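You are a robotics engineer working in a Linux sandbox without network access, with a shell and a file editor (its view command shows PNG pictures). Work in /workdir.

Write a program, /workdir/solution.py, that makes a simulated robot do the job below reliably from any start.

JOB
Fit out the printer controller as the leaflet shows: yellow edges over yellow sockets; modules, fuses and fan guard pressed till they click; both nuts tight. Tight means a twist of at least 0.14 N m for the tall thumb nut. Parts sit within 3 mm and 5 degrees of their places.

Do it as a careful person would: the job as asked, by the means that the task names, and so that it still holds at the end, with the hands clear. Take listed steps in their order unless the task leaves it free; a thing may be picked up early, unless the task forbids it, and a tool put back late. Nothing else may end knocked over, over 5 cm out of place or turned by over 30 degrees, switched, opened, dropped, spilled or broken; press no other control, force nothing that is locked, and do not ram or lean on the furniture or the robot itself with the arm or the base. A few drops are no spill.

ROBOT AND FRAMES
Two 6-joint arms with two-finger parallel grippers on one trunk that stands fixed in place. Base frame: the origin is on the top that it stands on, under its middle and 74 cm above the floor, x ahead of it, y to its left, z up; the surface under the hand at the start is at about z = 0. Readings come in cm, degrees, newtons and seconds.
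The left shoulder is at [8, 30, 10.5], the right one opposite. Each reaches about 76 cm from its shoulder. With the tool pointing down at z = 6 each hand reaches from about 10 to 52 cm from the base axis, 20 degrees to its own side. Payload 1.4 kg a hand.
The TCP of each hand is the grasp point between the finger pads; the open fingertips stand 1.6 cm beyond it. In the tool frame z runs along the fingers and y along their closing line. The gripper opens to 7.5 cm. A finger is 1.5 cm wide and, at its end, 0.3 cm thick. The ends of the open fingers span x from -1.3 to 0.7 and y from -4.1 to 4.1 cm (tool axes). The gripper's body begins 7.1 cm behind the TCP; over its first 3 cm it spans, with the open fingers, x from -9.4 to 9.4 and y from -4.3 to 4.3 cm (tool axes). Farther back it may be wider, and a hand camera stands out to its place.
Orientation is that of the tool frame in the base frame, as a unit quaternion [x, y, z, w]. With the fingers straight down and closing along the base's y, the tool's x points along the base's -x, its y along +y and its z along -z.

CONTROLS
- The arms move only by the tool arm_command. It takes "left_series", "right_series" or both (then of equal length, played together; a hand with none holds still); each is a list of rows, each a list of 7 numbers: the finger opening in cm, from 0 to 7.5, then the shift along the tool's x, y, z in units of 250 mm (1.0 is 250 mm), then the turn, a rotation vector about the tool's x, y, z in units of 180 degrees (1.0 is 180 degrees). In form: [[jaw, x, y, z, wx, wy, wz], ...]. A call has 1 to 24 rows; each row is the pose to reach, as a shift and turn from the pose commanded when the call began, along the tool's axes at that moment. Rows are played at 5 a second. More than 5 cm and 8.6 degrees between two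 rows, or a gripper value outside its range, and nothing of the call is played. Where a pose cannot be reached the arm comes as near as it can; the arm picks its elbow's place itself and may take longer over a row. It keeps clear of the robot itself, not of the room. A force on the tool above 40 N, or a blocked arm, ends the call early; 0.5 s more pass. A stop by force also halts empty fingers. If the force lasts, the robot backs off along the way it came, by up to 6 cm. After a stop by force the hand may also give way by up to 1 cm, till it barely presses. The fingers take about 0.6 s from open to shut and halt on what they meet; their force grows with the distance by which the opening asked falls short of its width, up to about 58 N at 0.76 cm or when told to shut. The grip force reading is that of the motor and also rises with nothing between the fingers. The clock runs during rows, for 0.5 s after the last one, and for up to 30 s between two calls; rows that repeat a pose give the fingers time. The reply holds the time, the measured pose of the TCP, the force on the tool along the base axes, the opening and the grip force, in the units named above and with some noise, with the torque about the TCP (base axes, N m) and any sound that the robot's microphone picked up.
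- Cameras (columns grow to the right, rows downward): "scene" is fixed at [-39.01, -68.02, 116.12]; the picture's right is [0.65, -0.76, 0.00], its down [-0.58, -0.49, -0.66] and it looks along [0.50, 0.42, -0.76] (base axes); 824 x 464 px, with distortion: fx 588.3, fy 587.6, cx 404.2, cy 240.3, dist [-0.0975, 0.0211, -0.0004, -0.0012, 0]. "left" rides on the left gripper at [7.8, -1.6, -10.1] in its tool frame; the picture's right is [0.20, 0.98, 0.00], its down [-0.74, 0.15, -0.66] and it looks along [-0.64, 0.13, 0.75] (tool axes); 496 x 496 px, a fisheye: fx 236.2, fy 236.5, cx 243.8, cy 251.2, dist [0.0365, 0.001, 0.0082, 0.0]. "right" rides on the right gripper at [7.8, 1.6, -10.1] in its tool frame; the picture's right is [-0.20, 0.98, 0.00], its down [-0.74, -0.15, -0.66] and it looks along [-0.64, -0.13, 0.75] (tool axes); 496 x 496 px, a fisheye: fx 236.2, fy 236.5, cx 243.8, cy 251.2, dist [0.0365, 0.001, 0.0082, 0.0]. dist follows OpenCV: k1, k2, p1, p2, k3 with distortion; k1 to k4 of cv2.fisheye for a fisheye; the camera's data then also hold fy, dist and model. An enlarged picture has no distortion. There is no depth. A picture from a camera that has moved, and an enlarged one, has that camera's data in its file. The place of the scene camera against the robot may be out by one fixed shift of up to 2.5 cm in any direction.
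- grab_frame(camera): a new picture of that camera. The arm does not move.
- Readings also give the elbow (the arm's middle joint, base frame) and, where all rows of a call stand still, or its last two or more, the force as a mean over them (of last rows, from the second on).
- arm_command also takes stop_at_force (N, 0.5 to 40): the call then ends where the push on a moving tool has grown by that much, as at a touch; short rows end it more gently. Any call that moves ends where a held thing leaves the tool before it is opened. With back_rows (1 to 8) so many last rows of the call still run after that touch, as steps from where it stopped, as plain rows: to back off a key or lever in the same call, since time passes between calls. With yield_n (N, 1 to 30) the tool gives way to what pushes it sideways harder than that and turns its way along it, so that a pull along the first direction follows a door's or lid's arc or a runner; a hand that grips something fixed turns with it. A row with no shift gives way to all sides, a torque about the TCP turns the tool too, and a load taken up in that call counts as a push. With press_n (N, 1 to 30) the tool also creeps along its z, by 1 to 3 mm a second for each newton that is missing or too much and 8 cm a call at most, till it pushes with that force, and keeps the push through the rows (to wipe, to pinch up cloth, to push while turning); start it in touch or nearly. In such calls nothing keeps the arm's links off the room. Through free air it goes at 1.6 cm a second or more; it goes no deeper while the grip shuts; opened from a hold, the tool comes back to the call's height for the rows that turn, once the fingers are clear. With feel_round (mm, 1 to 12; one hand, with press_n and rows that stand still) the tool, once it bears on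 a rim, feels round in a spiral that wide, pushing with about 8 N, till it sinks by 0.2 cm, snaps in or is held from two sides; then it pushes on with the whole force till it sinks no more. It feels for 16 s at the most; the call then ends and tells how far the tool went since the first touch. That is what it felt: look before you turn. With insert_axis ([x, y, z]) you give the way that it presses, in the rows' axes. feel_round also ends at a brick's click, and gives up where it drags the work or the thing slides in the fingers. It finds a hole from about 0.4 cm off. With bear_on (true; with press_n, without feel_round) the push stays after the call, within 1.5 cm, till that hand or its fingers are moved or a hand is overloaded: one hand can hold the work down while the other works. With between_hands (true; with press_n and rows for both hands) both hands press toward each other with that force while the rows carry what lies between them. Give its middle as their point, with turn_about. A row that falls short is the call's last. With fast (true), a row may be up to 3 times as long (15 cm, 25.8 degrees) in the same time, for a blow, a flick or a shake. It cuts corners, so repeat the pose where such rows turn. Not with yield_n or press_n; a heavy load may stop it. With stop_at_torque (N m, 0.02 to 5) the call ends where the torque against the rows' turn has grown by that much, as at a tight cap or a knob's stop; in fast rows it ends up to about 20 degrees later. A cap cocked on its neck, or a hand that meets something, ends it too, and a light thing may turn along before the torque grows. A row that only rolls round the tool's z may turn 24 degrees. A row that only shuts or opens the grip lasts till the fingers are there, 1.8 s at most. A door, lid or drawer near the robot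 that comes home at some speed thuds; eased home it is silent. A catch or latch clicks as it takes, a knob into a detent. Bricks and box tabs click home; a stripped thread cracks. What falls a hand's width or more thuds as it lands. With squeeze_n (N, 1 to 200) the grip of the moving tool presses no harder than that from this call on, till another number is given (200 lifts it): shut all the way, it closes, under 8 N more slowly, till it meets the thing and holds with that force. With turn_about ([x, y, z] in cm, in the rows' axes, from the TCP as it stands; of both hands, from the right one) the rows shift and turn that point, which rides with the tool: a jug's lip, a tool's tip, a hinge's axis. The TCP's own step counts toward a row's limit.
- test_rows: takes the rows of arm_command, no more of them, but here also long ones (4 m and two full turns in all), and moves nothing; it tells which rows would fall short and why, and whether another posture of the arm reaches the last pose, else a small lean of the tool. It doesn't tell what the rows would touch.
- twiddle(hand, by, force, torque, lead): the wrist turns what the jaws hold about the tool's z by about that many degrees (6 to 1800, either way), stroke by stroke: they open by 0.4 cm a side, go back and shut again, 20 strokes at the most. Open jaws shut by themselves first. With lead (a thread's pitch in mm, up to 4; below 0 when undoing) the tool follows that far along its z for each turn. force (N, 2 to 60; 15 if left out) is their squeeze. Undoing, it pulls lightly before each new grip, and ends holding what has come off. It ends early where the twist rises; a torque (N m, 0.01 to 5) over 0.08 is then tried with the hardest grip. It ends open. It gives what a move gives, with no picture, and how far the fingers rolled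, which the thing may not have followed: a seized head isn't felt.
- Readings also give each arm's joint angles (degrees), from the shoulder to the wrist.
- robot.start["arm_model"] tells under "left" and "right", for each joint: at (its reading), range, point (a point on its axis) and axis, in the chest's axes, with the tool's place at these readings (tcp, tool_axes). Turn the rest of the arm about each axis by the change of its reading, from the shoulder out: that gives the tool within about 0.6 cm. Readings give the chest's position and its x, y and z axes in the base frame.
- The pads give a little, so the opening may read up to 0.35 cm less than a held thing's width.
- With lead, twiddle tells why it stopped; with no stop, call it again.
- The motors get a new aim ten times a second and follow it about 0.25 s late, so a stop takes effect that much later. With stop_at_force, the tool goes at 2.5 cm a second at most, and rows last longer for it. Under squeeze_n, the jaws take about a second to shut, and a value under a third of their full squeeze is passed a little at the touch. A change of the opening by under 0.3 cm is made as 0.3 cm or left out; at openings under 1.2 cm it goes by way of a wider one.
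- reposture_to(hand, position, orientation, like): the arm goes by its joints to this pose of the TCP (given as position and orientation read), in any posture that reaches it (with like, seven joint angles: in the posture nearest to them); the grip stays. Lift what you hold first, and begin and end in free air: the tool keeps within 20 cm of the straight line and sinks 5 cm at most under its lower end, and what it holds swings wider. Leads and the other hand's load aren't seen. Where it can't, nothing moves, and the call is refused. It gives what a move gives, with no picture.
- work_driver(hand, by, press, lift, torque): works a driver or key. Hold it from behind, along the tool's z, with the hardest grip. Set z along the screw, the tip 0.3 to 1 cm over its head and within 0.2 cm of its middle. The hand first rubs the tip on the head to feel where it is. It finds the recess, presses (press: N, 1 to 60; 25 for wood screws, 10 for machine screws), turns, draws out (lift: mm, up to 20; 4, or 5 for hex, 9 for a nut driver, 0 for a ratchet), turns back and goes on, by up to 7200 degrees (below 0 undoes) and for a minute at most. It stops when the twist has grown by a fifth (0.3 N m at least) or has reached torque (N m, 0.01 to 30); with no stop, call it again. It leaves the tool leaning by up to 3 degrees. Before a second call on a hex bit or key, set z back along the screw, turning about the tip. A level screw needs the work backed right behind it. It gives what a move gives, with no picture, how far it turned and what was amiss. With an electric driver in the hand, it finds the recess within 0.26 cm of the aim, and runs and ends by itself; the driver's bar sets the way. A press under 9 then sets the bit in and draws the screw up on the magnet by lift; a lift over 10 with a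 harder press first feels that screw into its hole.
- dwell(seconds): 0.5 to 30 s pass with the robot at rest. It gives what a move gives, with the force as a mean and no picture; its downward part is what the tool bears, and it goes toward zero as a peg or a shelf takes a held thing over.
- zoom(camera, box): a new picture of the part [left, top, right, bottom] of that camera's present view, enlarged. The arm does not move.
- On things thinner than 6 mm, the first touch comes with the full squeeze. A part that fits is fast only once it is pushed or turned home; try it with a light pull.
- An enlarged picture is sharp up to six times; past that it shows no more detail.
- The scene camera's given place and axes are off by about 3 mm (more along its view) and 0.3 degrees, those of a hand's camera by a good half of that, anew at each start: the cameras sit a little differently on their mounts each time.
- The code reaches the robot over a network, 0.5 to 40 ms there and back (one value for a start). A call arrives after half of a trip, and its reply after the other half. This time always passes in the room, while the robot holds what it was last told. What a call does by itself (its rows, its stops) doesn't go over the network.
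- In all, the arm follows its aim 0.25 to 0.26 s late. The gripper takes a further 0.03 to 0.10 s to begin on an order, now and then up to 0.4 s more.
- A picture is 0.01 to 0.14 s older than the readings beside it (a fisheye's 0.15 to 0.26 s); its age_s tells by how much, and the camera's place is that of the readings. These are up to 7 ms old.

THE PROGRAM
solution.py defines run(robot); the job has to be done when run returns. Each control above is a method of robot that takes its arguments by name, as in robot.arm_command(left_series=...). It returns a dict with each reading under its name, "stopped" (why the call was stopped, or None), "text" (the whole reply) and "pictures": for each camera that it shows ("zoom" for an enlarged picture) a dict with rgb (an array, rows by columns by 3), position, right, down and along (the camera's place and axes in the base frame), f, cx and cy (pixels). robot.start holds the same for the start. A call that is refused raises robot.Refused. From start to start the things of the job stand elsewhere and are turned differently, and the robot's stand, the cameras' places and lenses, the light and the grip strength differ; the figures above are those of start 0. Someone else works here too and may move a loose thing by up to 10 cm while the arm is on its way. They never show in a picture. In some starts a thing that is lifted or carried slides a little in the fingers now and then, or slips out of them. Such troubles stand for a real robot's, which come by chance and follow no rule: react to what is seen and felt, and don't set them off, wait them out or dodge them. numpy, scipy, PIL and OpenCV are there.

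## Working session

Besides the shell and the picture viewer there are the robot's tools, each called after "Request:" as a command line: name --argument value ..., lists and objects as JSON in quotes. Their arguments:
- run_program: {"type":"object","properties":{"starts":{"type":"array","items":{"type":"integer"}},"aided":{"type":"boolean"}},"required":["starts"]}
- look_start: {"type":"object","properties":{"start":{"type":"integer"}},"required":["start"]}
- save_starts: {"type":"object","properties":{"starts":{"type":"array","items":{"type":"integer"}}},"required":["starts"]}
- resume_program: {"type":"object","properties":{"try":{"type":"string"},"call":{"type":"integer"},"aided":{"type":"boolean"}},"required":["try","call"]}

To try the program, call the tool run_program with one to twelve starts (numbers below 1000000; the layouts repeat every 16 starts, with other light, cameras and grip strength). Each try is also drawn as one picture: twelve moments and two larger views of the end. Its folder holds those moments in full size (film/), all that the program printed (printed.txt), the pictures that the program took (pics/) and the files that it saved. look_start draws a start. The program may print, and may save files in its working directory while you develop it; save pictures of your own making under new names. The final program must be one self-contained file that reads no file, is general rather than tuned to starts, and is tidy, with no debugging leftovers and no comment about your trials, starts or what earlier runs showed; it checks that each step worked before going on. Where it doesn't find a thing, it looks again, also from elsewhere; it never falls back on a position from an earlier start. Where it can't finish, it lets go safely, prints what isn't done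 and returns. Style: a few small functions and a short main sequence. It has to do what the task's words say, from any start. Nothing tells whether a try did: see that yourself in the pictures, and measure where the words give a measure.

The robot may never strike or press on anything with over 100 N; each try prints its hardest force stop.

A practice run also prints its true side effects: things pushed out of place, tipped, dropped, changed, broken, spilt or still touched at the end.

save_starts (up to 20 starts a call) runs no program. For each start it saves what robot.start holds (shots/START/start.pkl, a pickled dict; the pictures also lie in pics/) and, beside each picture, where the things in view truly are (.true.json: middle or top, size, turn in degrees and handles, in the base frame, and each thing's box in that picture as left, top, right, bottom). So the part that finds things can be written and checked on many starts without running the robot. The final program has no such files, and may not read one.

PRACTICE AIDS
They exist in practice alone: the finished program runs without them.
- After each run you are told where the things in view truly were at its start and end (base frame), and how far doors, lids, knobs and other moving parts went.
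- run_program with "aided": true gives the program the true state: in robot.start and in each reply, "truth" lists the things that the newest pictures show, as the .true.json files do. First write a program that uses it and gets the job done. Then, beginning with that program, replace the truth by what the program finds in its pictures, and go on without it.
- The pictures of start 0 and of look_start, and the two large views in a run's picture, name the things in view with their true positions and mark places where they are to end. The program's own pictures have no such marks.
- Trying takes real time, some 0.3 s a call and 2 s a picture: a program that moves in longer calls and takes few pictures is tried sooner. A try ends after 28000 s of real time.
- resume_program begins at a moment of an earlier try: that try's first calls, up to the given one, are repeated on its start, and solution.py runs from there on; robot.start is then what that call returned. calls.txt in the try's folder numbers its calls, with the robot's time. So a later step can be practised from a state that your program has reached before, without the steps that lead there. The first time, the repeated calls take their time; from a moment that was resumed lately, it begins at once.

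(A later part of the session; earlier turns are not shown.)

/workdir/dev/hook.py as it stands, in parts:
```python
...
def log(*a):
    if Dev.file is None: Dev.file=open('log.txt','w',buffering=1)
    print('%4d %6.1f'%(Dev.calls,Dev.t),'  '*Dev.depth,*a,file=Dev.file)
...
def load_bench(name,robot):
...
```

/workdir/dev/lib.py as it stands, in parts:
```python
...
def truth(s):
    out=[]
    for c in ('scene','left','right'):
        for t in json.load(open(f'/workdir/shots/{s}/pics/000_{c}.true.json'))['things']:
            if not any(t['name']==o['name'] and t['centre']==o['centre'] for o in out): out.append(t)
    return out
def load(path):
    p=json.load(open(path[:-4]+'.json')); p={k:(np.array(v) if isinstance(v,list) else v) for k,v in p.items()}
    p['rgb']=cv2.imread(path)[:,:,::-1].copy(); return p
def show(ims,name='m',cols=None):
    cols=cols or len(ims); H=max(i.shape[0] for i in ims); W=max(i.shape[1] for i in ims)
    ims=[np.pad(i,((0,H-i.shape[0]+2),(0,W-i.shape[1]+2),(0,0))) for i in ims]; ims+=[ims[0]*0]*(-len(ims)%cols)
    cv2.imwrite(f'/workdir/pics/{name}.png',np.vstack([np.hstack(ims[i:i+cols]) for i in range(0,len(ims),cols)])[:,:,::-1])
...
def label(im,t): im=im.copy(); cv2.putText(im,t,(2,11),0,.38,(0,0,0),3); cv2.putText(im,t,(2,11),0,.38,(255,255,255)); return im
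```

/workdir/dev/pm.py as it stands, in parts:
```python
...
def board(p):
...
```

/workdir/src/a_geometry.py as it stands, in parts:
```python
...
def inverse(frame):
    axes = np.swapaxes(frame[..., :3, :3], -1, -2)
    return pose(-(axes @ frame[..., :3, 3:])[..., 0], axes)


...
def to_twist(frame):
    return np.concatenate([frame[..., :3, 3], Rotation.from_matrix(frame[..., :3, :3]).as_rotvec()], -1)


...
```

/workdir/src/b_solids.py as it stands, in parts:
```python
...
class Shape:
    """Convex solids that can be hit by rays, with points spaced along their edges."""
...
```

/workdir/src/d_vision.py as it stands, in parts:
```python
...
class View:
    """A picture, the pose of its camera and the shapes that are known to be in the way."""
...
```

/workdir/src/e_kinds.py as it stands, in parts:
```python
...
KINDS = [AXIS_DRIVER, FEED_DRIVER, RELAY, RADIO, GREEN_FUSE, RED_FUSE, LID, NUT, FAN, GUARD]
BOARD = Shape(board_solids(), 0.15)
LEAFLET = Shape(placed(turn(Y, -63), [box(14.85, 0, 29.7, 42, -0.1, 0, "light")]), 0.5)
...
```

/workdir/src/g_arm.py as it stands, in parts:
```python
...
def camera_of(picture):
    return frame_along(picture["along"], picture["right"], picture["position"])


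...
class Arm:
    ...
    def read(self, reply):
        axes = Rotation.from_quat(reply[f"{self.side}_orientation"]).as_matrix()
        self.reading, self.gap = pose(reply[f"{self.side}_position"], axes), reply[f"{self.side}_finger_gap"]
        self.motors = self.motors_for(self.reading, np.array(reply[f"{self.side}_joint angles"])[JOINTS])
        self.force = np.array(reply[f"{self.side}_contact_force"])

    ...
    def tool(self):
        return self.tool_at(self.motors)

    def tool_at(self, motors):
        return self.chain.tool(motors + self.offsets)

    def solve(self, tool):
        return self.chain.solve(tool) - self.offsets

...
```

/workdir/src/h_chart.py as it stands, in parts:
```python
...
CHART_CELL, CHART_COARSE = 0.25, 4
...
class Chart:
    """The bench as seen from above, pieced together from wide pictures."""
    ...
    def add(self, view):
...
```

Request:
run_program --starts '[0,1,2,3]'

```text
start 0: the program ran to its end; ended at 110 s after 59 calls; force stops 0; side effects: none; picture: runs/011_start0/film.png
truly, at the start (base frame, cm): controller lid middle [48.5, -33.7, 3.1], turned 110.0 degrees; cooling fan middle [10.4, -6.1, 0.5], turned -170.0 degrees; axis driver middle [7.0, 6.8, 0.7], turned 106.0 degrees; axis driver middle [41.2, 8.3, 0.7], turned -105.0 degrees; axis driver middle [33.0, 45.3, 0.7], turned -69.0 degrees; feed driver middle [20.9, 34.7, 1.0], turned -177.0 degrees; heater relay middle [16.8, 3.7, 0.8], turned -5.0 degrees; heater relay middle [12.5, 10.3, 0.8], turned -154.0 degrees; radio module middle [33.5, 26.2, 1.4], turned 63.0 degrees; red fuse middle [31.4, 13.0, 0.4], turned -129.0 degrees; green fuse middle [43.6, 15.7, 0.2], turned -80.0 degrees; fan guard middle [23.1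, -40.4, 0.4], turned -151.0 degrees; tall thumb nut middle [18.5, -1.9, 1.0], turned 164.0 degrees; tall thumb nut middle [31.3, -23.3, 1.0], turned 96.0 degrees; fuse holder middle [41.0, 27.0, 0.6], turned -90.0 degrees; parts pad middle [27.7, 26.6, 0.3], turned -96.0 degrees
truly, at the end (base frame, cm): controller lid middle [48.5, -33.7, 3.1], turned 110.0 degrees; cooling fan middle [10.4, -6.1, 0.5], turned -170.0 degrees; axis driver middle [7.0, 6.8, 0.7], turned 106.0 degrees; axis driver middle [41.2, 8.3, 0.7], turned -105.0 degrees; axis driver middle [33.0, 45.3, 0.7], turned -69.0 degrees; feed driver middle [20.9, 34.7, 1.0], turned -177.0 degrees; heater relay middle [16.8, 3.7, 0.8], turned -5.0 degrees; heater relay middle [12.5, 10.3, 0.8], turned -154.0 degrees; radio module middle [33.5, 26.2, 1.4], turned 63.0 degrees; red fuse middle [31.4, 13.0, 0.4], turned -129.0 degrees; green fuse middle [43.6, 15.7, 0.2], turned -80.0 degrees; fan guard middle [23.1, -40.4, 0.4], turned -151.0 degrees; tall thumb nut middle [18.5, -1.9, 1.0], turned 164.0 degrees; tall thumb nut middle [31.3, -23.3, 1.0], turned 96.0 degrees; parts pad middle [27.7, 26.6, 0.3], turned -96.0 degrees; leaflet middle [58.0, 6.8, 13.3], turned -96.0 degrees
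011_start0 t 110 real 140 calls 59

start 1: the program ran to its end; ended at 88 s after 49 calls; force stops 0; side effects: none; picture: runs/011_start1/film.png
truly, at the start (base frame, cm): controller lid middle [50.4, -56.6, 3.1], turned 171.0 degrees; cooling fan middle [21.4, -65.6, 0.5], turned 165.0 degrees; axis driver middle [12.4, -6.9, 0.7], turned 79.0 degrees; axis driver middle [39.8, 10.9, 1.3], turned 49.0 degrees; axis driver middle [43.9, -27.3, 0.7], turned 65.0 degrees; feed driver middle [19.2, -0.2, 0.7], turned 127.0 degrees; heater relay middle [46.7, -9.2, 0.8], turned 61.0 degrees; heater relay middle [17.7, -16.5, 0.8], turned 76.0 degrees; radio module middle [27.1, 1.1, 1.0], turned 142.0 degrees; red fuse middle [25.5, 21.2, 0.2], turned -43.0 degrees; green fuse middle [45.1, -15.6, 0.2], turned -100.0 degrees; fan guard middle [30.9, -60.6, 0.4], turned -90.0 degrees; tall thumb nut middle [30.3, -46.8, 1.0], turned -166.0 degrees; leaflet middle [60.2, -24.9, 13.3], turned -90.0 degrees; filament carton middle [63.0, 40.0, 10.3], turned -87.0 degrees; parts pad middle [34.0, 7.0, 0.3], turned -90.0 degrees
truly, at the end (base frame, cm): controller lid middle [50.4, -56.6, 3.1], turned 171.0 degrees; cooling fan middle [21.4, -65.6, 0.5], turned 165.0 degrees; axis driver middle [12.4, -6.9, 0.7], turned 79.0 degrees; axis driver middle [39.8, 10.9, 1.3], turned 49.0 degrees; axis driver middle [43.9, -27.3, 0.7], turned 65.0 degrees; feed driver middle [19.2, -0.2, 0.7], turned 127.0 degrees; heater relay middle [46.7, -9.2, 0.8], turned 61.0 degrees; heater relay middle [17.7, -16.5, 0.8], turned 76.0 degrees; radio module middle [27.1, 1.1, 1.0], turned 142.0 degrees; red fuse middle [25.5, 21.2, 0.2], turned -43.0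 degrees; green fuse middle [45.1, -15.6, 0.2], turned -100.0 degrees; fan guard middle [30.9, -60.6, 0.4], turned -90.0 degrees; tall thumb nut middle [30.3, -46.8, 1.0], turned -166.0 degrees; leaflet middle [60.2, -24.9, 13.3], turned -90.0 degrees; filament carton middle [63.0, 40.0, 10.3], turned -87.0 degrees; fuse holder middle [46.0, 7.0, 0.6], turned -90.0 degrees
011_start1 t 88 real 115 calls 49

start 2: the program ran to its end; ended at 104 s after 57 calls; force stops 0; side effects: none; picture: runs/011_start2/film.png
truly, at the start (base frame, cm): controller lid middle [44.7, -26.9, 3.1], turned -94.0 degrees; cooling fan middle [40.7, -42.7, 0.5], turned -88.0 degrees; axis driver middle [14.5, 14.1, 0.7], turned 120.0 degrees; axis driver middle [12.4, 7.9, 0.7], turned 48.0 degrees; axis driver middle [41.0, 5.5, 1.1], turned 81.0 degrees; feed driver middle [58.3, 18.8, 0.7], turned 23.0 degrees; heater relay middle [49.4, 2.8, 0.8], turned 42.0 degrees; heater relay middle [20.6, 7.1, 0.8], turned -133.0 degrees; radio module middle [25.9, -8.3, 0.9], turned -11.0 degrees; red fuse middle [56.8, 35.5, 0.2], turned 100.0 degrees; green fuse middle [23.2, 14.0, 0.2], turned 76.0 degrees; fan guard middle [22.1, -24.4, 0.4], turned -118.0 degrees; tall thumb nut middle [19.2, -17.2, 1.0], turned 109.0 degrees; tall thumb nut middle [13.4, -18.8, 1.0], turned -7.0 degrees; parts pad middle [34.0, 27.0, 0.3], turned -90.0 degrees; fuse holder middle [46.0, 27.0, 0.6], turned -90.0 degrees
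truly, at the end (base frame, cm): controller lid middle [44.7, -26.9, 3.1], turned -94.0 degrees; cooling fan middle [40.7, -42.7, 0.5], turned -88.0 degrees; axis driver middle [14.5, 14.1, 0.7], turned 120.0 degrees; axis driver middle [12.4, 7.9, 0.7], turned 48.0 degrees; axis driver middle [41.0, 5.5, 1.1], turned 81.0 degrees; feed driver middle [58.3, 18.8, 0.7], turned 23.0 degrees; heater relay middle [49.4, 2.8, 0.8], turned 42.0 degrees; heater relay middle [20.6, 7.1, 0.8], turned -133.0 degrees; radio module middle [25.9, -8.3, 0.9], turned -11.0 degrees; red fuse middle [56.8, 35.5, 0.2], turned 100.0 degrees; green fuse middle [23.2, 14.0, 0.2], turned 76.0 degrees; fan guard middle [22.1, -24.4, 0.4], turned -118.0 degrees; tall thumb nut middle [19.2, -17.2, 1.0], turned 109.0 degrees; tall thumb nut middle [13.4, -18.8, 1.0], turned -7.0 degrees; parts pad middle [34.0, 27.0, 0.3], turned -90.0 degrees; leaflet middle [64.1, -7.9, 13.3], turned -89.0 degrees
011_start2 t 104 real 139 calls 57

start 3: the program ran to its end; ended at 103 s after 54 calls; force stops 0; side effects: none; picture: runs/011_start3/film.png
truly, at the start (base frame, cm): controller lid middle [52.3, -39.3, 3.1], turned -137.0 degrees; cooling fan middle [33.9, -41.5, 0.5], turned 67.0 degrees; axis driver middle [34.5, 15.4, 0.7], turned -131.0 degrees; axis driver middle [48.0, 14.1, 0.7], turned 150.0 degrees; axis driver middle [44.9, 8.7, 0.7], turned 122.0 degrees; feed driver middle [24.8, 12.3, 0.7], turned -61.0 degrees; heater relay middle [52.4, 28.6, 0.8], turned -97.0 degrees; heater relay middle [50.1, -9.4, 0.8], turned 73.0 degrees; radio module middle [18.6, 17.6, 0.8], turned 93.0 degrees; red fuse middle [29.4, 42.1, 0.2], turned 89.0 degrees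; green fuse middle [20.0, 6.1, 0.2], turned -142.0 degrees; fan guard middle [24.9, -23.6, 0.4], turned 13.0 degrees; tall thumb nut middle [17.7, -14.9, 1.0], turned -27.0 degrees; tall thumb nut middle [20.2, -34.5, 1.0], turned 115.0 degrees; parts pad middle [34.0, 27.0, 0.3], turned -90.0 degrees; fuse holder middle [46.0, 27.0, 0.6], turned -90.0 degrees
truly, at the end (base frame, cm): controller lid middle [52.3, -39.3, 3.1], turned -137.0 degrees; cooling fan middle [33.9, -41.5, 0.5], turned 67.0 degrees; axis driver middle [34.5, 15.4, 0.7], turned -131.0 degrees; axis driver middle [48.0, 14.1, 0.7], turned 150.0 degrees; axis driver middle [44.9, 8.7, 0.7], turned 122.0 degrees; feed driver middle [24.8, 12.3, 0.7], turned -61.0 degrees; heater relay middle [52.4, 28.6, 0.8], turned -97.0 degrees; heater relay middle [50.1, -9.4, 0.8], turned 73.0 degrees; radio module middle [18.6, 17.6, 0.8], turned 93.0 degrees; red fuse middle [29.4, 42.1, 0.2], turned 89.0 degrees; green fuse middle [20.0, 6.1, 0.2], turned -142.0 degrees; fan guard middle [24.9, -23.6, 0.4], turned 13.0 degrees; tall thumb nut middle [17.7, -14.9, 1.0], turned -27.0 degrees; tall thumb nut middle [20.2, -34.5, 1.0], turned 115.0 degrees; parts pad middle [34.0, 27.0, 0.3], turned -90.0 degrees; leaflet middle [63.2, 0.9, 13.3], turned -90.0 degrees
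011_start3 t 103 real 132 calls 54
```

```bash
cd /workdir; cut -c1-220 runs/011_start0/log.txt | head -110; for s in 1 2 3; do tail -1 runs/011_start$s/log.txt; done
```

```text
   0    0.0  get_bearings  
   1    0.0    ~ fit shape <[39.87 29.53 11.78 z(0.01 -0.01 -1.00) x(-1.00 -0.01 -0.01)] share 0.35 n 732>
   2    0.0    ~ fit shape <[40.12 -29.64 12.97 z(0.01 0.01 -1.00) x(-1.00 0.01 -0.01)] share 0.31 n 699>
   2    0.0    sweep  
   3    2.8      . arm r 9  jaw 7.50 gap 7.50 grip 0 p [ 26.87 -39.67  21.8 ] F [0 0 1]  
   4    6.6      . arm l 15  jaw 7.50 gap 7.50 grip 0 p [28.29 46.12 19.1 ] F [ 2 -1  2]  
   6   10.0      . arm l 12  jaw 7.50 gap 7.50 grip 0 p [41.95  8.93 23.97] F [-1  1 -2]  
   8   12.6      . arm l 8  jaw 7.50 gap 7.50 grip 0 p [17.67 10.89 20.56] F [0 0 1]  
  10   15.8      . arm l 12  jaw 7.50 gap 7.50 grip 0 p [27.83 26.24 20.63] F [ 0  0 -2]  
  11   18.5      . arm l 11  jaw 7.50 gap 7.50 grip 0 p [26.68 39.79 21.47] F [ 1  0 -1]  
  11   18.5    study_board  right [27.53 -0.14  0.6 ]
  12   22.0      . arm r 10  jaw 7.50 gap 7.50 grip 0 p [ 24.   -13.45  17.85] F [ 0 -1  1] cpu 0.9 
  13   22.0      ~ track board <[29.71 1.55 1.85 z(-0.10 -0.04 0.99) x(0.99 0.04 0.10)] share 0.54 n 5420>
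  13   22.0      ~ fit board <[29.71 1.55 1.85 z(-0.10 -0.04 0.99) x(0.99 0.04 0.10)] share 0.54 n 5420>
  13   22.0      ~ fit board <[29.71 1.55 1.85 z(-0.10 -0.04 0.99) x(0.99 0.04 0.10)] share 0.54 n 5420>
  13   22.0      ~ fit board <[29.71 1.55 1.85 z(-0.10 -0.04 0.99) x(0.99 0.04 0.10)] share 0.54 n 5420>
  14   27.4      . arm r 14  jaw 7.50 gap 7.50 grip 0 p [27.42 -7.9  22.82] F [-2 -2 -2] cpu 2.1 
  15   27.4      ~ track board <[27.42 0.46 -0.01 z(0.00 0.01 1.00) x(1.00 0.02 -0.00)] share 0.58 n 5372>
  15   27.4      ~ fit board <[27.42 0.46 -0.01 z(0.00 0.01 1.00) x(1.00 0.02 -0.00)] share 0.58 n 5372>
  15   27.4      ~ fit board <[27.41 0.76 -0.03 z(0.00 0.00 1.00) x(1.00 0.02 -0.00)] share 0.34 n 5395>
  15   27.4      ~ fit board <[27.43 -0.25 -0.01 z(0.01 -0.00 1.00) x(1.00 0.02 -0.01)] share 0.30 n 5372>
  16   32.1      . arm r 16  jaw 7.50 gap 7.50 grip 0 p [19.98  1.39 19.83] F [-1 -2 -3] cpu 0.9 
  17   32.1      ~ track board <[27.36 0.74 -0.11 z(0.01 0.00 1.00) x(1.00 0.03 -0.01)] share 0.53 n 5460>
  17   32.1      ~ fit board <[27.36 0.74 -0.11 z(0.01 0.00 1.00) x(1.00 0.03 -0.01)] share 0.53 n 5460>
  17   32.1      ~ fit board <[27.37 0.76 -0.12 z(0.00 0.01 1.00) x(1.00 0.03 -0.00)] share 0.52 n 5435>
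  17   32.1      ~ fit board <[27.38 0.73 -0.14 z(0.00 0.00 1.00) x(1.00 0.03 -0.00)] share 0.53 n 5465>
  18   36.9      . arm r 14  jaw 7.50 gap 7.50 grip 0 p [23.39  1.53 13.75] F [1 2 0] cpu 1.4 
  19   36.9      ~ track board <[27.12 0.74 0.10 z(0.01 -0.01 1.00) x(1.00 0.03 -0.01)] share 0.53 n 5515>
  19   36.9      ~ fit board <[27.12 0.74 0.10 z(0.01 -0.01 1.00) x(1.00 0.03 -0.01)] share 0.52 n 5535>
  19   36.9      ~ fit board <[27.19 0.99 -0.06 z(-0.00 0.01 1.00) x(1.00 0.02 0.00)] share 0.38 n 5415>
  19   36.9      ~ fit board <[27.12 0.74 0.10 z(0.01 -0.01 1.00) x(1.00 0.03 -0.01)] share 0.53 n 5515>
  19   36.9    study_board  left [27.53 -0.14  0.6 ]
  20   41.7      . arm r 19  jaw 7.50 gap 7.50 grip 0 p [ 28.67 -40.38  23.31] F [0 0 2]  
  21   45.1      . arm l 11  jaw 7.50 gap 7.50 grip 0 p [24.04 15.17 15.22] F [0 1 1] cpu 0.6 
  22   45.1      ~ track board <[28.80 -0.96 1.33 z(0.06 0.06 1.00) x(1.00 0.04 -0.06)] share 0.48 n 5260>
  22   45.1      ~ fit board <[28.80 -0.96 1.33 z(0.06 0.06 1.00) x(1.00 0.04 -0.06)] share 0.49 n 5260>
  22   45.1      ~ fit board <[28.80 -0.96 1.33 z(0.06 0.06 1.00) x(1.00 0.04 -0.06)] share 0.48 n 5260>
  22   45.1      ~ fit board <[28.80 -0.96 1.33 z(0.06 0.06 1.00) x(1.00 0.04 -0.06)] share 0.48 n 5260>
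  23   49.2      . arm l 13  jaw 7.50 gap 7.50 grip 0 p [27.35  7.99 16.09] F [-2  2 -2] cpu 1.0 
  24   49.2      ~ track board <[28.43 -0.24 0.22 z(0.00 0.00 1.00) x(1.00 -0.00 -0.00)] share 0.60 n 5440>
  24   49.2      ~ fit board <[28.43 -0.24 0.22 z(0.00 0.00 1.00) x(1.00 -0.00 -0.00)] share 0.60 n 5440>
  24   49.2      ~ fit board <[28.43 0.50 0.24 z(0.00 0.01 1.00) x(1.00 -0.00 -0.00)] share 0.32 n 5450>
  24   49.2      ~ fit board <[28.43 -0.24 0.22 z(0.00 0.00 1.00) x(1.00 -0.00 -0.00)] share 0.60 n 5460>
  25   53.7      . arm l 14  jaw 7.50 gap 7.50 grip 0 p [26.77  1.52 17.16] F [-2  2 -1] cpu 1.1 
  26   53.7      ~ track board <[28.52 -0.68 0.17 z(-0.01 0.01 1.00) x(1.00 -0.03 0.01)] share 0.54 n 5455>
  26   53.7      ~ fit board <[28.52 -0.67 0.18 z(-0.01 0.01 1.00) x(1.00 -0.03 0.01)] share 0.54 n 5455>
  26   53.7      ~ fit board <[28.52 -0.68 0.16 z(-0.01 0.01 1.00) x(1.00 -0.03 0.01)] share 0.55 n 5500>
  26   53.7      ~ fit board <[28.52 -0.68 0.18 z(-0.01 0.01 1.00) x(1.00 -0.03 0.01)] share 0.54 n 5455>
  27   58.1      . arm l 14  jaw 7.50 gap 7.50 grip 0 p [29.82 -0.14 11.92] F [-1  2  0] cpu 1.2 
  28   58.1      ~ track board <[28.33 -0.60 -0.04 z(0.01 0.01 1.00) x(1.00 -0.04 -0.01)] share 0.44 n 5235>
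  28   58.1      ~ fit board <[28.33 -0.60 -0.03 z(0.01 0.01 1.00) x(1.00 -0.04 -0.01)] share 0.45 n 5210>
  28   58.1      ~ fit board <[28.34 0.05 0.19 z(0.01 0.04 1.00) x(1.00 -0.04 -0.01)] share 0.29 n 5164>
  28   58.1      ~ fit board <[28.33 -0.60 -0.01 z(0.00 0.01 1.00) x(1.00 -0.04 -0.00)] share 0.45 n 5350>
  28   58.1    find_leaflet 
  29   63.3      . arm l 21  jaw 7.50 gap 7.50 grip 0 p [27.29 39.41 21.79] F [0 0 0]  
  30   66.3      . arm r 10  jaw 7.50 gap 7.50 grip 0 p [ 37.45 -18.74  29.54] F [-1  0 -2]  
  31   66.3      ~ track leaflet <[52.17 6.60 9.72 z(-0.20 -0.03 0.98) x(0.98 -0.09 0.19)] share 0.31 n 314>
  31   66.3      ~ fit leaflet <[52.84 5.70 8.99 z(-0.27 -0.01 0.96) x(0.96 -0.10 0.26)] share 0.39 n 312>
  32   68.3      . arm r 4  jaw 7.50 gap 7.50 grip 0 p [ 31.38 -18.07  34.13] F [ 0  0 -1] cpu 0.7 
  33   68.3      ~ track leaflet <[48.13 5.80 0.69 z(0.05 0.00 1.00) x(0.99 -0.15 -0.05)] share 0.96 n 348>
  33   68.3      ~ fit leaflet <[48.14 5.80 0.69 z(0.05 0.00 1.00) x(0.99 -0.15 -0.05)] share 0.96 n 348>
  33   68.3    sweep 
  34   70.8      . arm r 9  jaw 7.50 gap 7.50 grip 0 p [ 27.86 -39.23  23.25] F [-1  0 -2]  
  35   75.5      . arm l 19  jaw 7.50 gap 7.50 grip 0 p [33.39 40.02 27.22] F [1 1 1]  
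  37   78.4      . arm l 10  jaw 7.50 gap 7.50 grip 0 p [32.96 11.87 24.08] F [ 2 -1  1]  
  39   82.1      . arm l 14  jaw 7.50 gap 7.50 grip 0 p [18.77 50.33 23.94] F [0 0 1]  
  41   85.3      . arm l 12  jaw 7.50 gap 7.50 grip 0 p [38.56 20.86 23.42] F [0 0 1]  
  43   87.1      . arm l 4  jaw 7.50 gap 7.50 grip 0 p [40.55 25.03 23.83] F [-1 -1 -1]  
  45   89.9      . arm l 9  jaw 7.50 gap 7.50 grip 0 p [47.65 16.18 24.02] F [-3  1 -1]  
  47   92.5      . arm l 10  jaw 7.50 gap 7.50 grip 0 p [27.74 39.9  22.08] F [1 1 0]  
  48   97.5      . arm r 20  jaw 7.50 gap 7.50 grip 0 p [ 30.83 -44.54  23.31] F [1 0 1]  
  50  100.2      . arm r 9  jaw 7.50 gap 7.50 grip 0 p [  6.2  -56.42  26.03] F [ 1  1 -1]  
  52  104.5      . arm r 17  jaw 7.50 gap 7.50 grip 0 p [ 41.95 -22.86  26.6 ] F [-1  0  1]  
  54  106.6      . arm r 6  jaw 7.50 gap 7.50 grip 0 p [ 41.96 -13.71  20.04] F [-3  2 -1]  
  56  108.5      . arm r 5  jaw 7.50 gap 7.50 grip 0 p [38.63 -5.88 27.82] F [-2 -2 -2]  
  58  110.4      . arm r 5  jaw 7.50 gap 7.50 grip 0 p [44.17 -6.23 27.85] F [3 2 2]  
  59  110.4  board [28.52 -0.41 0.00 z(0.00 0.00 1.00) x(1.00 -0.03 0.00)] leaflet [48.14 5.80 0.00 z(0.00 0.00 1.00) x(0.99 -0.15 0.00)] [ 2.35  0.5  -0.42 -0.07  3.18 -3.9 ] [-2.59  0.57  1.    3.45  0.37  1.79]
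  49   87.6  board [33.50 -20.41 0.00 z(0.00 0.00 1.00) x(1.00 -0.02 0.00)] leaflet [50.03 -25.20 0.00 z(0.00 0.00 1.00) x(1.00 -0.01 0.00)] [ 0.09  0.11  0.51 -0.2  -1.38 -2.28] [-0.59 -0.28  0.6   1.09  0.12 -3.07]
  57  104.4  board [33.59 0.53 0.00 z(0.00 0.00 1.00) x(1.00 0.02 0.00)] leaflet [53.80 -6.83 0.00 z(0.00 0.00 1.00) x(1.00 0.05 0.00)] [-1.42  0.83  0.02  2.91 -0.59 -3.07] [ 0.11  0.57 -0.25  0.89 -0.76  0.62]
  54  102.9  board [35.36 0.25 0.00 z(0.00 0.00 1.00) x(1.00 0.01 0.00)] leaflet [54.23 1.65 0.00 z(0.00 0.00 1.00) x(1.00 0.00 0.00)] [-0.25  0.36 -0.37 -2.03  1.75 -0.11] [-0.19  0.67 -1.01 -1.98  0.67  3.42]
```

```bash
cd /workdir; cat >> dev/lib.py <<'EOF'
exec(compile(open('/workdir/dev/hook.py').read().split("_init=View.__init__")[0],'hook','exec'))
exec(compile('class Pk'+open('/workdir/dev/hook.py').read().split("class Pk")[1],'hook','exec'))
np.set_printoptions(precision=2,suppress=True,linewidth=200)
def run_dir(r): return r if '/' in r else '/workdir/runs/'+r
def bench_of(r,name='bench.pkl'): return load_bench(run_dir(r)+'/'+name,None)
def cases(r):
    out=[]
    with open(run_dir(r)+'/cases.pkl','rb') as f:
        while True:
            try: out.append(pickle.load(f))
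            except EOFError: return out
def case_view(c): return View(load(c['file']),c['gain'],c['camera'],[(Shape(s,99),T) for s,T in c['blockers']])
def case_shape(c):
    n=c['shape']
    return Shape(n,.15) if not isinstance(n,str) else BOARD if n=='board' else LEAFLET if n=='leaflet' else next(k.shape for k in KINDS if k.name==n)
def chart_image(ch): return (255*np.clip(ch.rgb*np.where(ch.ignored[...,None],.45,1),0,1)**.7).astype(np.uint8)[::-1,::-1].copy()
def chart_px(ch,p): c=(np.asarray(p)[:2]-ch.points[0,0,:2])/CHART_CELL; return int(ch.quality.shape[1]-1-c[1]),int(ch.quality.shape[0]-1-c[0])
EOF
cat > dev/c1.py <<'EOF'
from lib import *
ims=[]
for r in sys.argv[1:]:
    b=bench_of(r); ims.append(chart_image(b.chart))
    for arm,m,seen,f in b.sightings:
        t=to_twist(inverse(b.board@f)@arm.tool_at(m)@seen@f); print(arm.side[0],m.round(),t[:3],np.degrees(t[3:]))
    print()
show(ims,cols=2)
EOF
cd dev; export OMP_NUM_THREADS=1 OPENBLAS_NUM_THREADS=1; python c1.py 011_start{0,1,2,3}
```

```text
r [ 19. -22. 117.  59.  60.  23.] [-0.05 -0.11 -0.04] [ 0.34  0.01 -0.09]
r [ 26. -12. 102.  71.  67. 110.] [-0.01 -0.13 -0.  ] [-0.07  0.2  -0.08]
r [ 69.  10.  76.  79. 108.  53.] [ 0.11  0.01 -0.04] [0.08 0.32 0.19]
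r [ 72.  10.  94.  58. 106. -32.] [-0.06  0.14  0.06] [0.43 0.4  0.33]
l [ 11. -22. 125.  56.  50.   7.] [ 0.01  0.07 -0.05] [-0.09  0.18 -0.06]
l [ 25. -12. 117.  56.  65.  93.] [ 0.09  0.08 -0.02] [0.07 0.44 0.46]
l [50. 18. 73. 80. 89. 32.] [0.06 0.01 0.05] [-0.34 -0.01 -0.23]
l [ 52.  31.  65.  83.  79. -56.] [-0.17 -0.07  0.02] [-0.37  0.2  -0.52]

r [11. 17. 78. 82. 85. 11.] [-0.12  0.13  0.06] [ 0.39  0.23 -0.18]
r [ -3.  -3. 105.  77.  78.  94.] [0.08 0.02 0.07] [ 0.14  0.12 -0.34]
r [-32. -30. 130.  64.  52.  27.] [ 0.03 -0.17 -0.04] [-0.28  0.12  0.25]
r [-27. -35. 118.  81.  53. -72.] [ 0.01 -0.03 -0.11] [-0.15  0.18  0.53]
l [ 43.  17.  88.  43.  60. -11.] [-0.02  0.   -0.15] [-0.37 -0.01 -0.23]
l [45. 52. 32. 75. 67. 40.] [-0.25  0.04 -0.08] [-0.18  0.45 -0.13]
l [ 69.  23.  72.  59. 108.  93.] [0.31 0.08 0.08] [-0.16 -0.14  0.15]
l [ 38.   4. 121.  12.  61. 106.] [-0.   -0.08  0.07] [-0.5  -0.29 -0.  ]

r [  3.  -4. 108.  61.  50.  18.] [-0.07  0.01 -0.11] [ 0.2   0.06 -0.06]
r [ 22. -18. 113.  60.  68. 102.] [0.1  0.03 0.09] [-0.22  0.11 -0.37]
r [ 51.  24.  70.  76. 104.  61.] [ 0.06 -0.19 -0.01] [ 0.02 -0.1   0.07]
r [ 54.  27.  66.  76.  96. -27.] [-0.08  0.13  0.04] [0.31 0.38 0.4 ]
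l [ 13. -18. 114.  59.  60.  20.] [-0.12 -0.02 -0.03] [-0.2   0.22 -0.11]
l [  2.  -3. 111.  66.  49. 107.] [ 0.02  0.15 -0.08] [0.11 0.03 0.38]
l [ 55.  16.  82.  72. 108. 109.] [ 0.03 -0.03  0.01] [-0.2   0.28  0.02]
l [ 62.  24.  74.  71. 100. -45.] [ 0.06 -0.09  0.09] [-0.24  0.34 -0.31]

l [  1. -31. 130.  52.  48.  11.] [-0.02 -0.08 -0.01] [-0.23 -0.09 -0.26]
l [ 6. 22. 84. 80. 48. 61.] [-0.21  0.1  -0.08] [0.02 0.13 0.01]
l [ 15. -19. 132.  43.  58. 111.] [ 0.12 -0.05  0.15] [-0.2  -0.17  0.12]
l [ 59.   2.  94.  68. 110.  91.] [ 0.08  0.05 -0.05] [-0.02  0.12  0.06]
r [  1.  -3. 112.  60.  43. -10.] [-0.09 -0.07 -0.1 ] [0.27 0.09 0.23]
r [ 13.  11. 102.  62.  54.  77.] [0.07 0.09 0.01] [ 0.22  0.01 -0.13]
r [41. 29. 60. 83. 86. 15.] [-0.05 -0.18 -0.09] [ 0.08  0.44 -0.13]
r [ 56.  22.  81.  70.  93. -70.] [0.07 0.14 0.15] [ 0.45 -0.11  0.11]
```

View /workdir/pics/m.png

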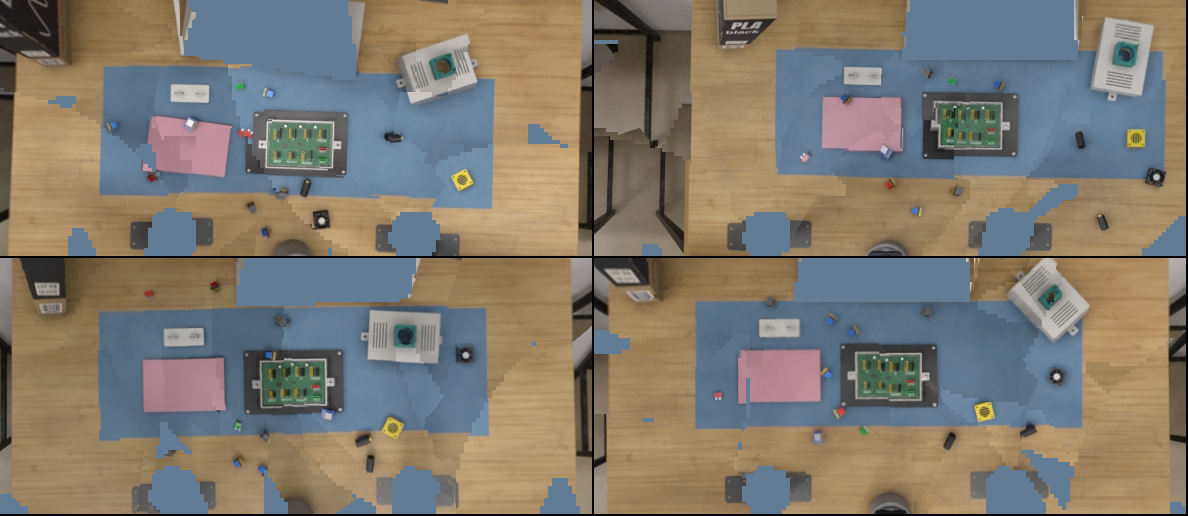

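```bash
cd /workdir/dev; cat > c2.py <<'EOF'
from lib import *
r=sys.argv[1]; b=bench_of(r); ims=[]; s=int(r.split('start')[1])
for f in sorted(glob.glob(run_dir(r)+'/pics/*_left.png')+glob.glob(run_dir(r)+'/pics/*_right.png')):
    if int(f.split('/')[-1][:3])<int(sys.argv[2]): continue
    arm=b.arms['right' in f.split('/')[-1]]; p=load(f); arm.motors=arm.chain.solve(camera_of(p)@inverse(arm.stated_mount))
    v=View(p,arm.gain,arm.tool@arm.mount); ch=Chart(); ch.add(v); im=chart_image(ch)
    for t in truth(s): cv2.circle(im,chart_px(ch,t['centre']),1,(255,0,255),-1)
    ims.append(label(im[:,60:-60],f[-13:]+str(arm.motors.round())))
show(ims,cols=3)
EOF
python c2.py 011_start0 34
```

```text
(no output)
```

View /workdir/pics/m.png

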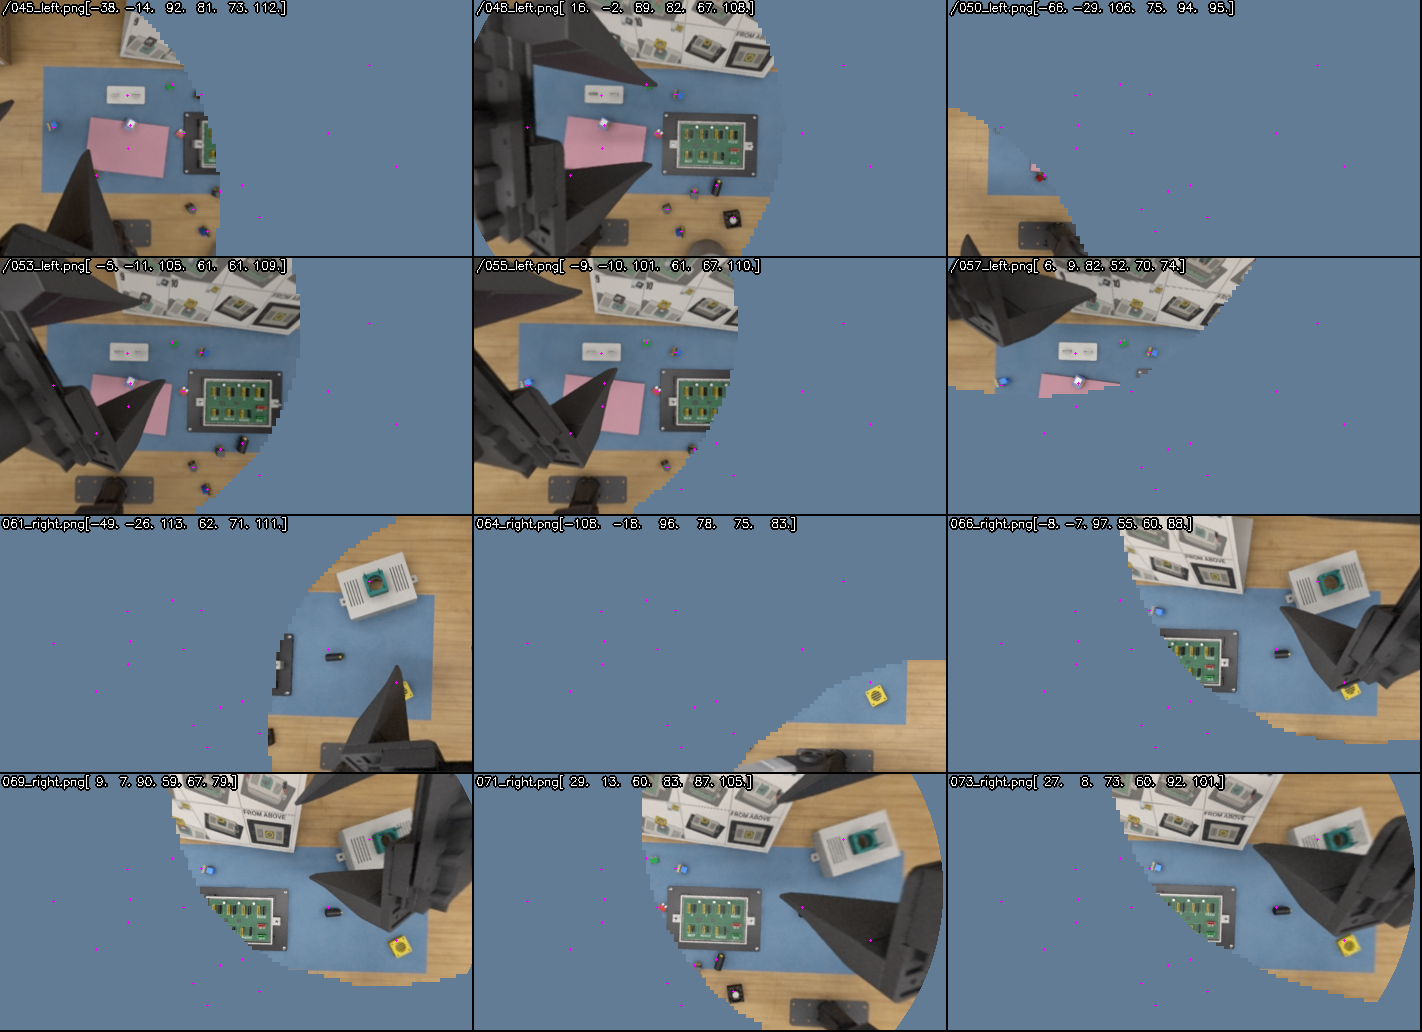

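```bash
cd /workdir; head -24 runs/011_start0/calls.txt | tr '\n' ';'; ls runs/011_start0/pics/*.png | xargs -n1 basename | tr '\n' ' '; cat runs/011_start0/pics/045_left.json; python - <<'EOF'
import pickle
s=pickle.load(open('/workdir/shots/0/start.pkl','rb')); print(s['pictures']['left'].keys())
l=pickle.load(open('/workdir/runs/010_start0/log.pkl','rb')); print(l[2]['reply'])
EOF
```

```text
1 0.1 s zoom;2 0.3 s zoom;3 2.8 s arm_command;4 6.6 s arm_command;5 6.6 s grab_frame;6 10.0 s arm_command;7 10.0 s grab_frame;8 12.6 s arm_command;9 12.6 s grab_frame;10 15.8 s arm_command;11 18.5 s arm_command;12 22.0 s arm_command;13 22.0 s zoom;14 27.4 s arm_command;15 27.4 s zoom;16 32.1 s arm_command;17 32.1 s zoom;18 36.9 s arm_command;19 36.9 s zoom;20 41.7 s arm_command;21 45.1 s arm_command;22 45.1 s zoom;23 49.2 s arm_command;24 49.2 s zoom;000_left.png 000_right.png 000_scene.png 001_zoom.png 002_zoom.png 006_left.png 008_left.png 011_left.png 016_zoom.png 019_zoom.png 021_zoom.png 024_zoom.png 028_zoom.png 030_zoom.png 033_zoom.png 035_zoom.png 039_zoom.png 041_zoom.png 045_left.png 048_left.png 050_left.png 053_left.png 055_left.png 057_left.png 061_right.png 064_right.png 066_right.png 069_right.png 071_right.png 073_right.png {"position": [35.31, 37.36, 39.58], "right": [-0.33, -0.9326, -0.1461], "down": [-0.9234, 0.2869, 0.2549], "along": [-0.1959, 0.219, -0.9558], "f": 236.2, "cx": 243.8, "cy": 251.2, "fy": 236.5, "dist": [0.0365, 0.001, 0.0082, 0.0], "model": "fisheye", "age_s": 0.236}dict_keys(['position', 'right', 'down', 'along', 'f', 'cx', 'cy', 'fy', 'dist', 'model', 'age_s', 'rgb'])
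{'stopped': None, 'text': '1.51 times; it has an f, cx and cy of its own', '1.51 times; it has an f, cx and cy of its own': '', 'pics': {'zoom': {'position': array([27.93, 44.11, 16.67]), 'right': array([-0.2028,  0.978 , -0.0504]), 'down': array([0.5517, 0.1566, 0.8192]), 'along': array([ 0.809 ,  0.1383, -0.5714]), 'f': 355.6, 'cx': 256.8, 'cy': 205.0, 'age_s': 0.245}}}
```

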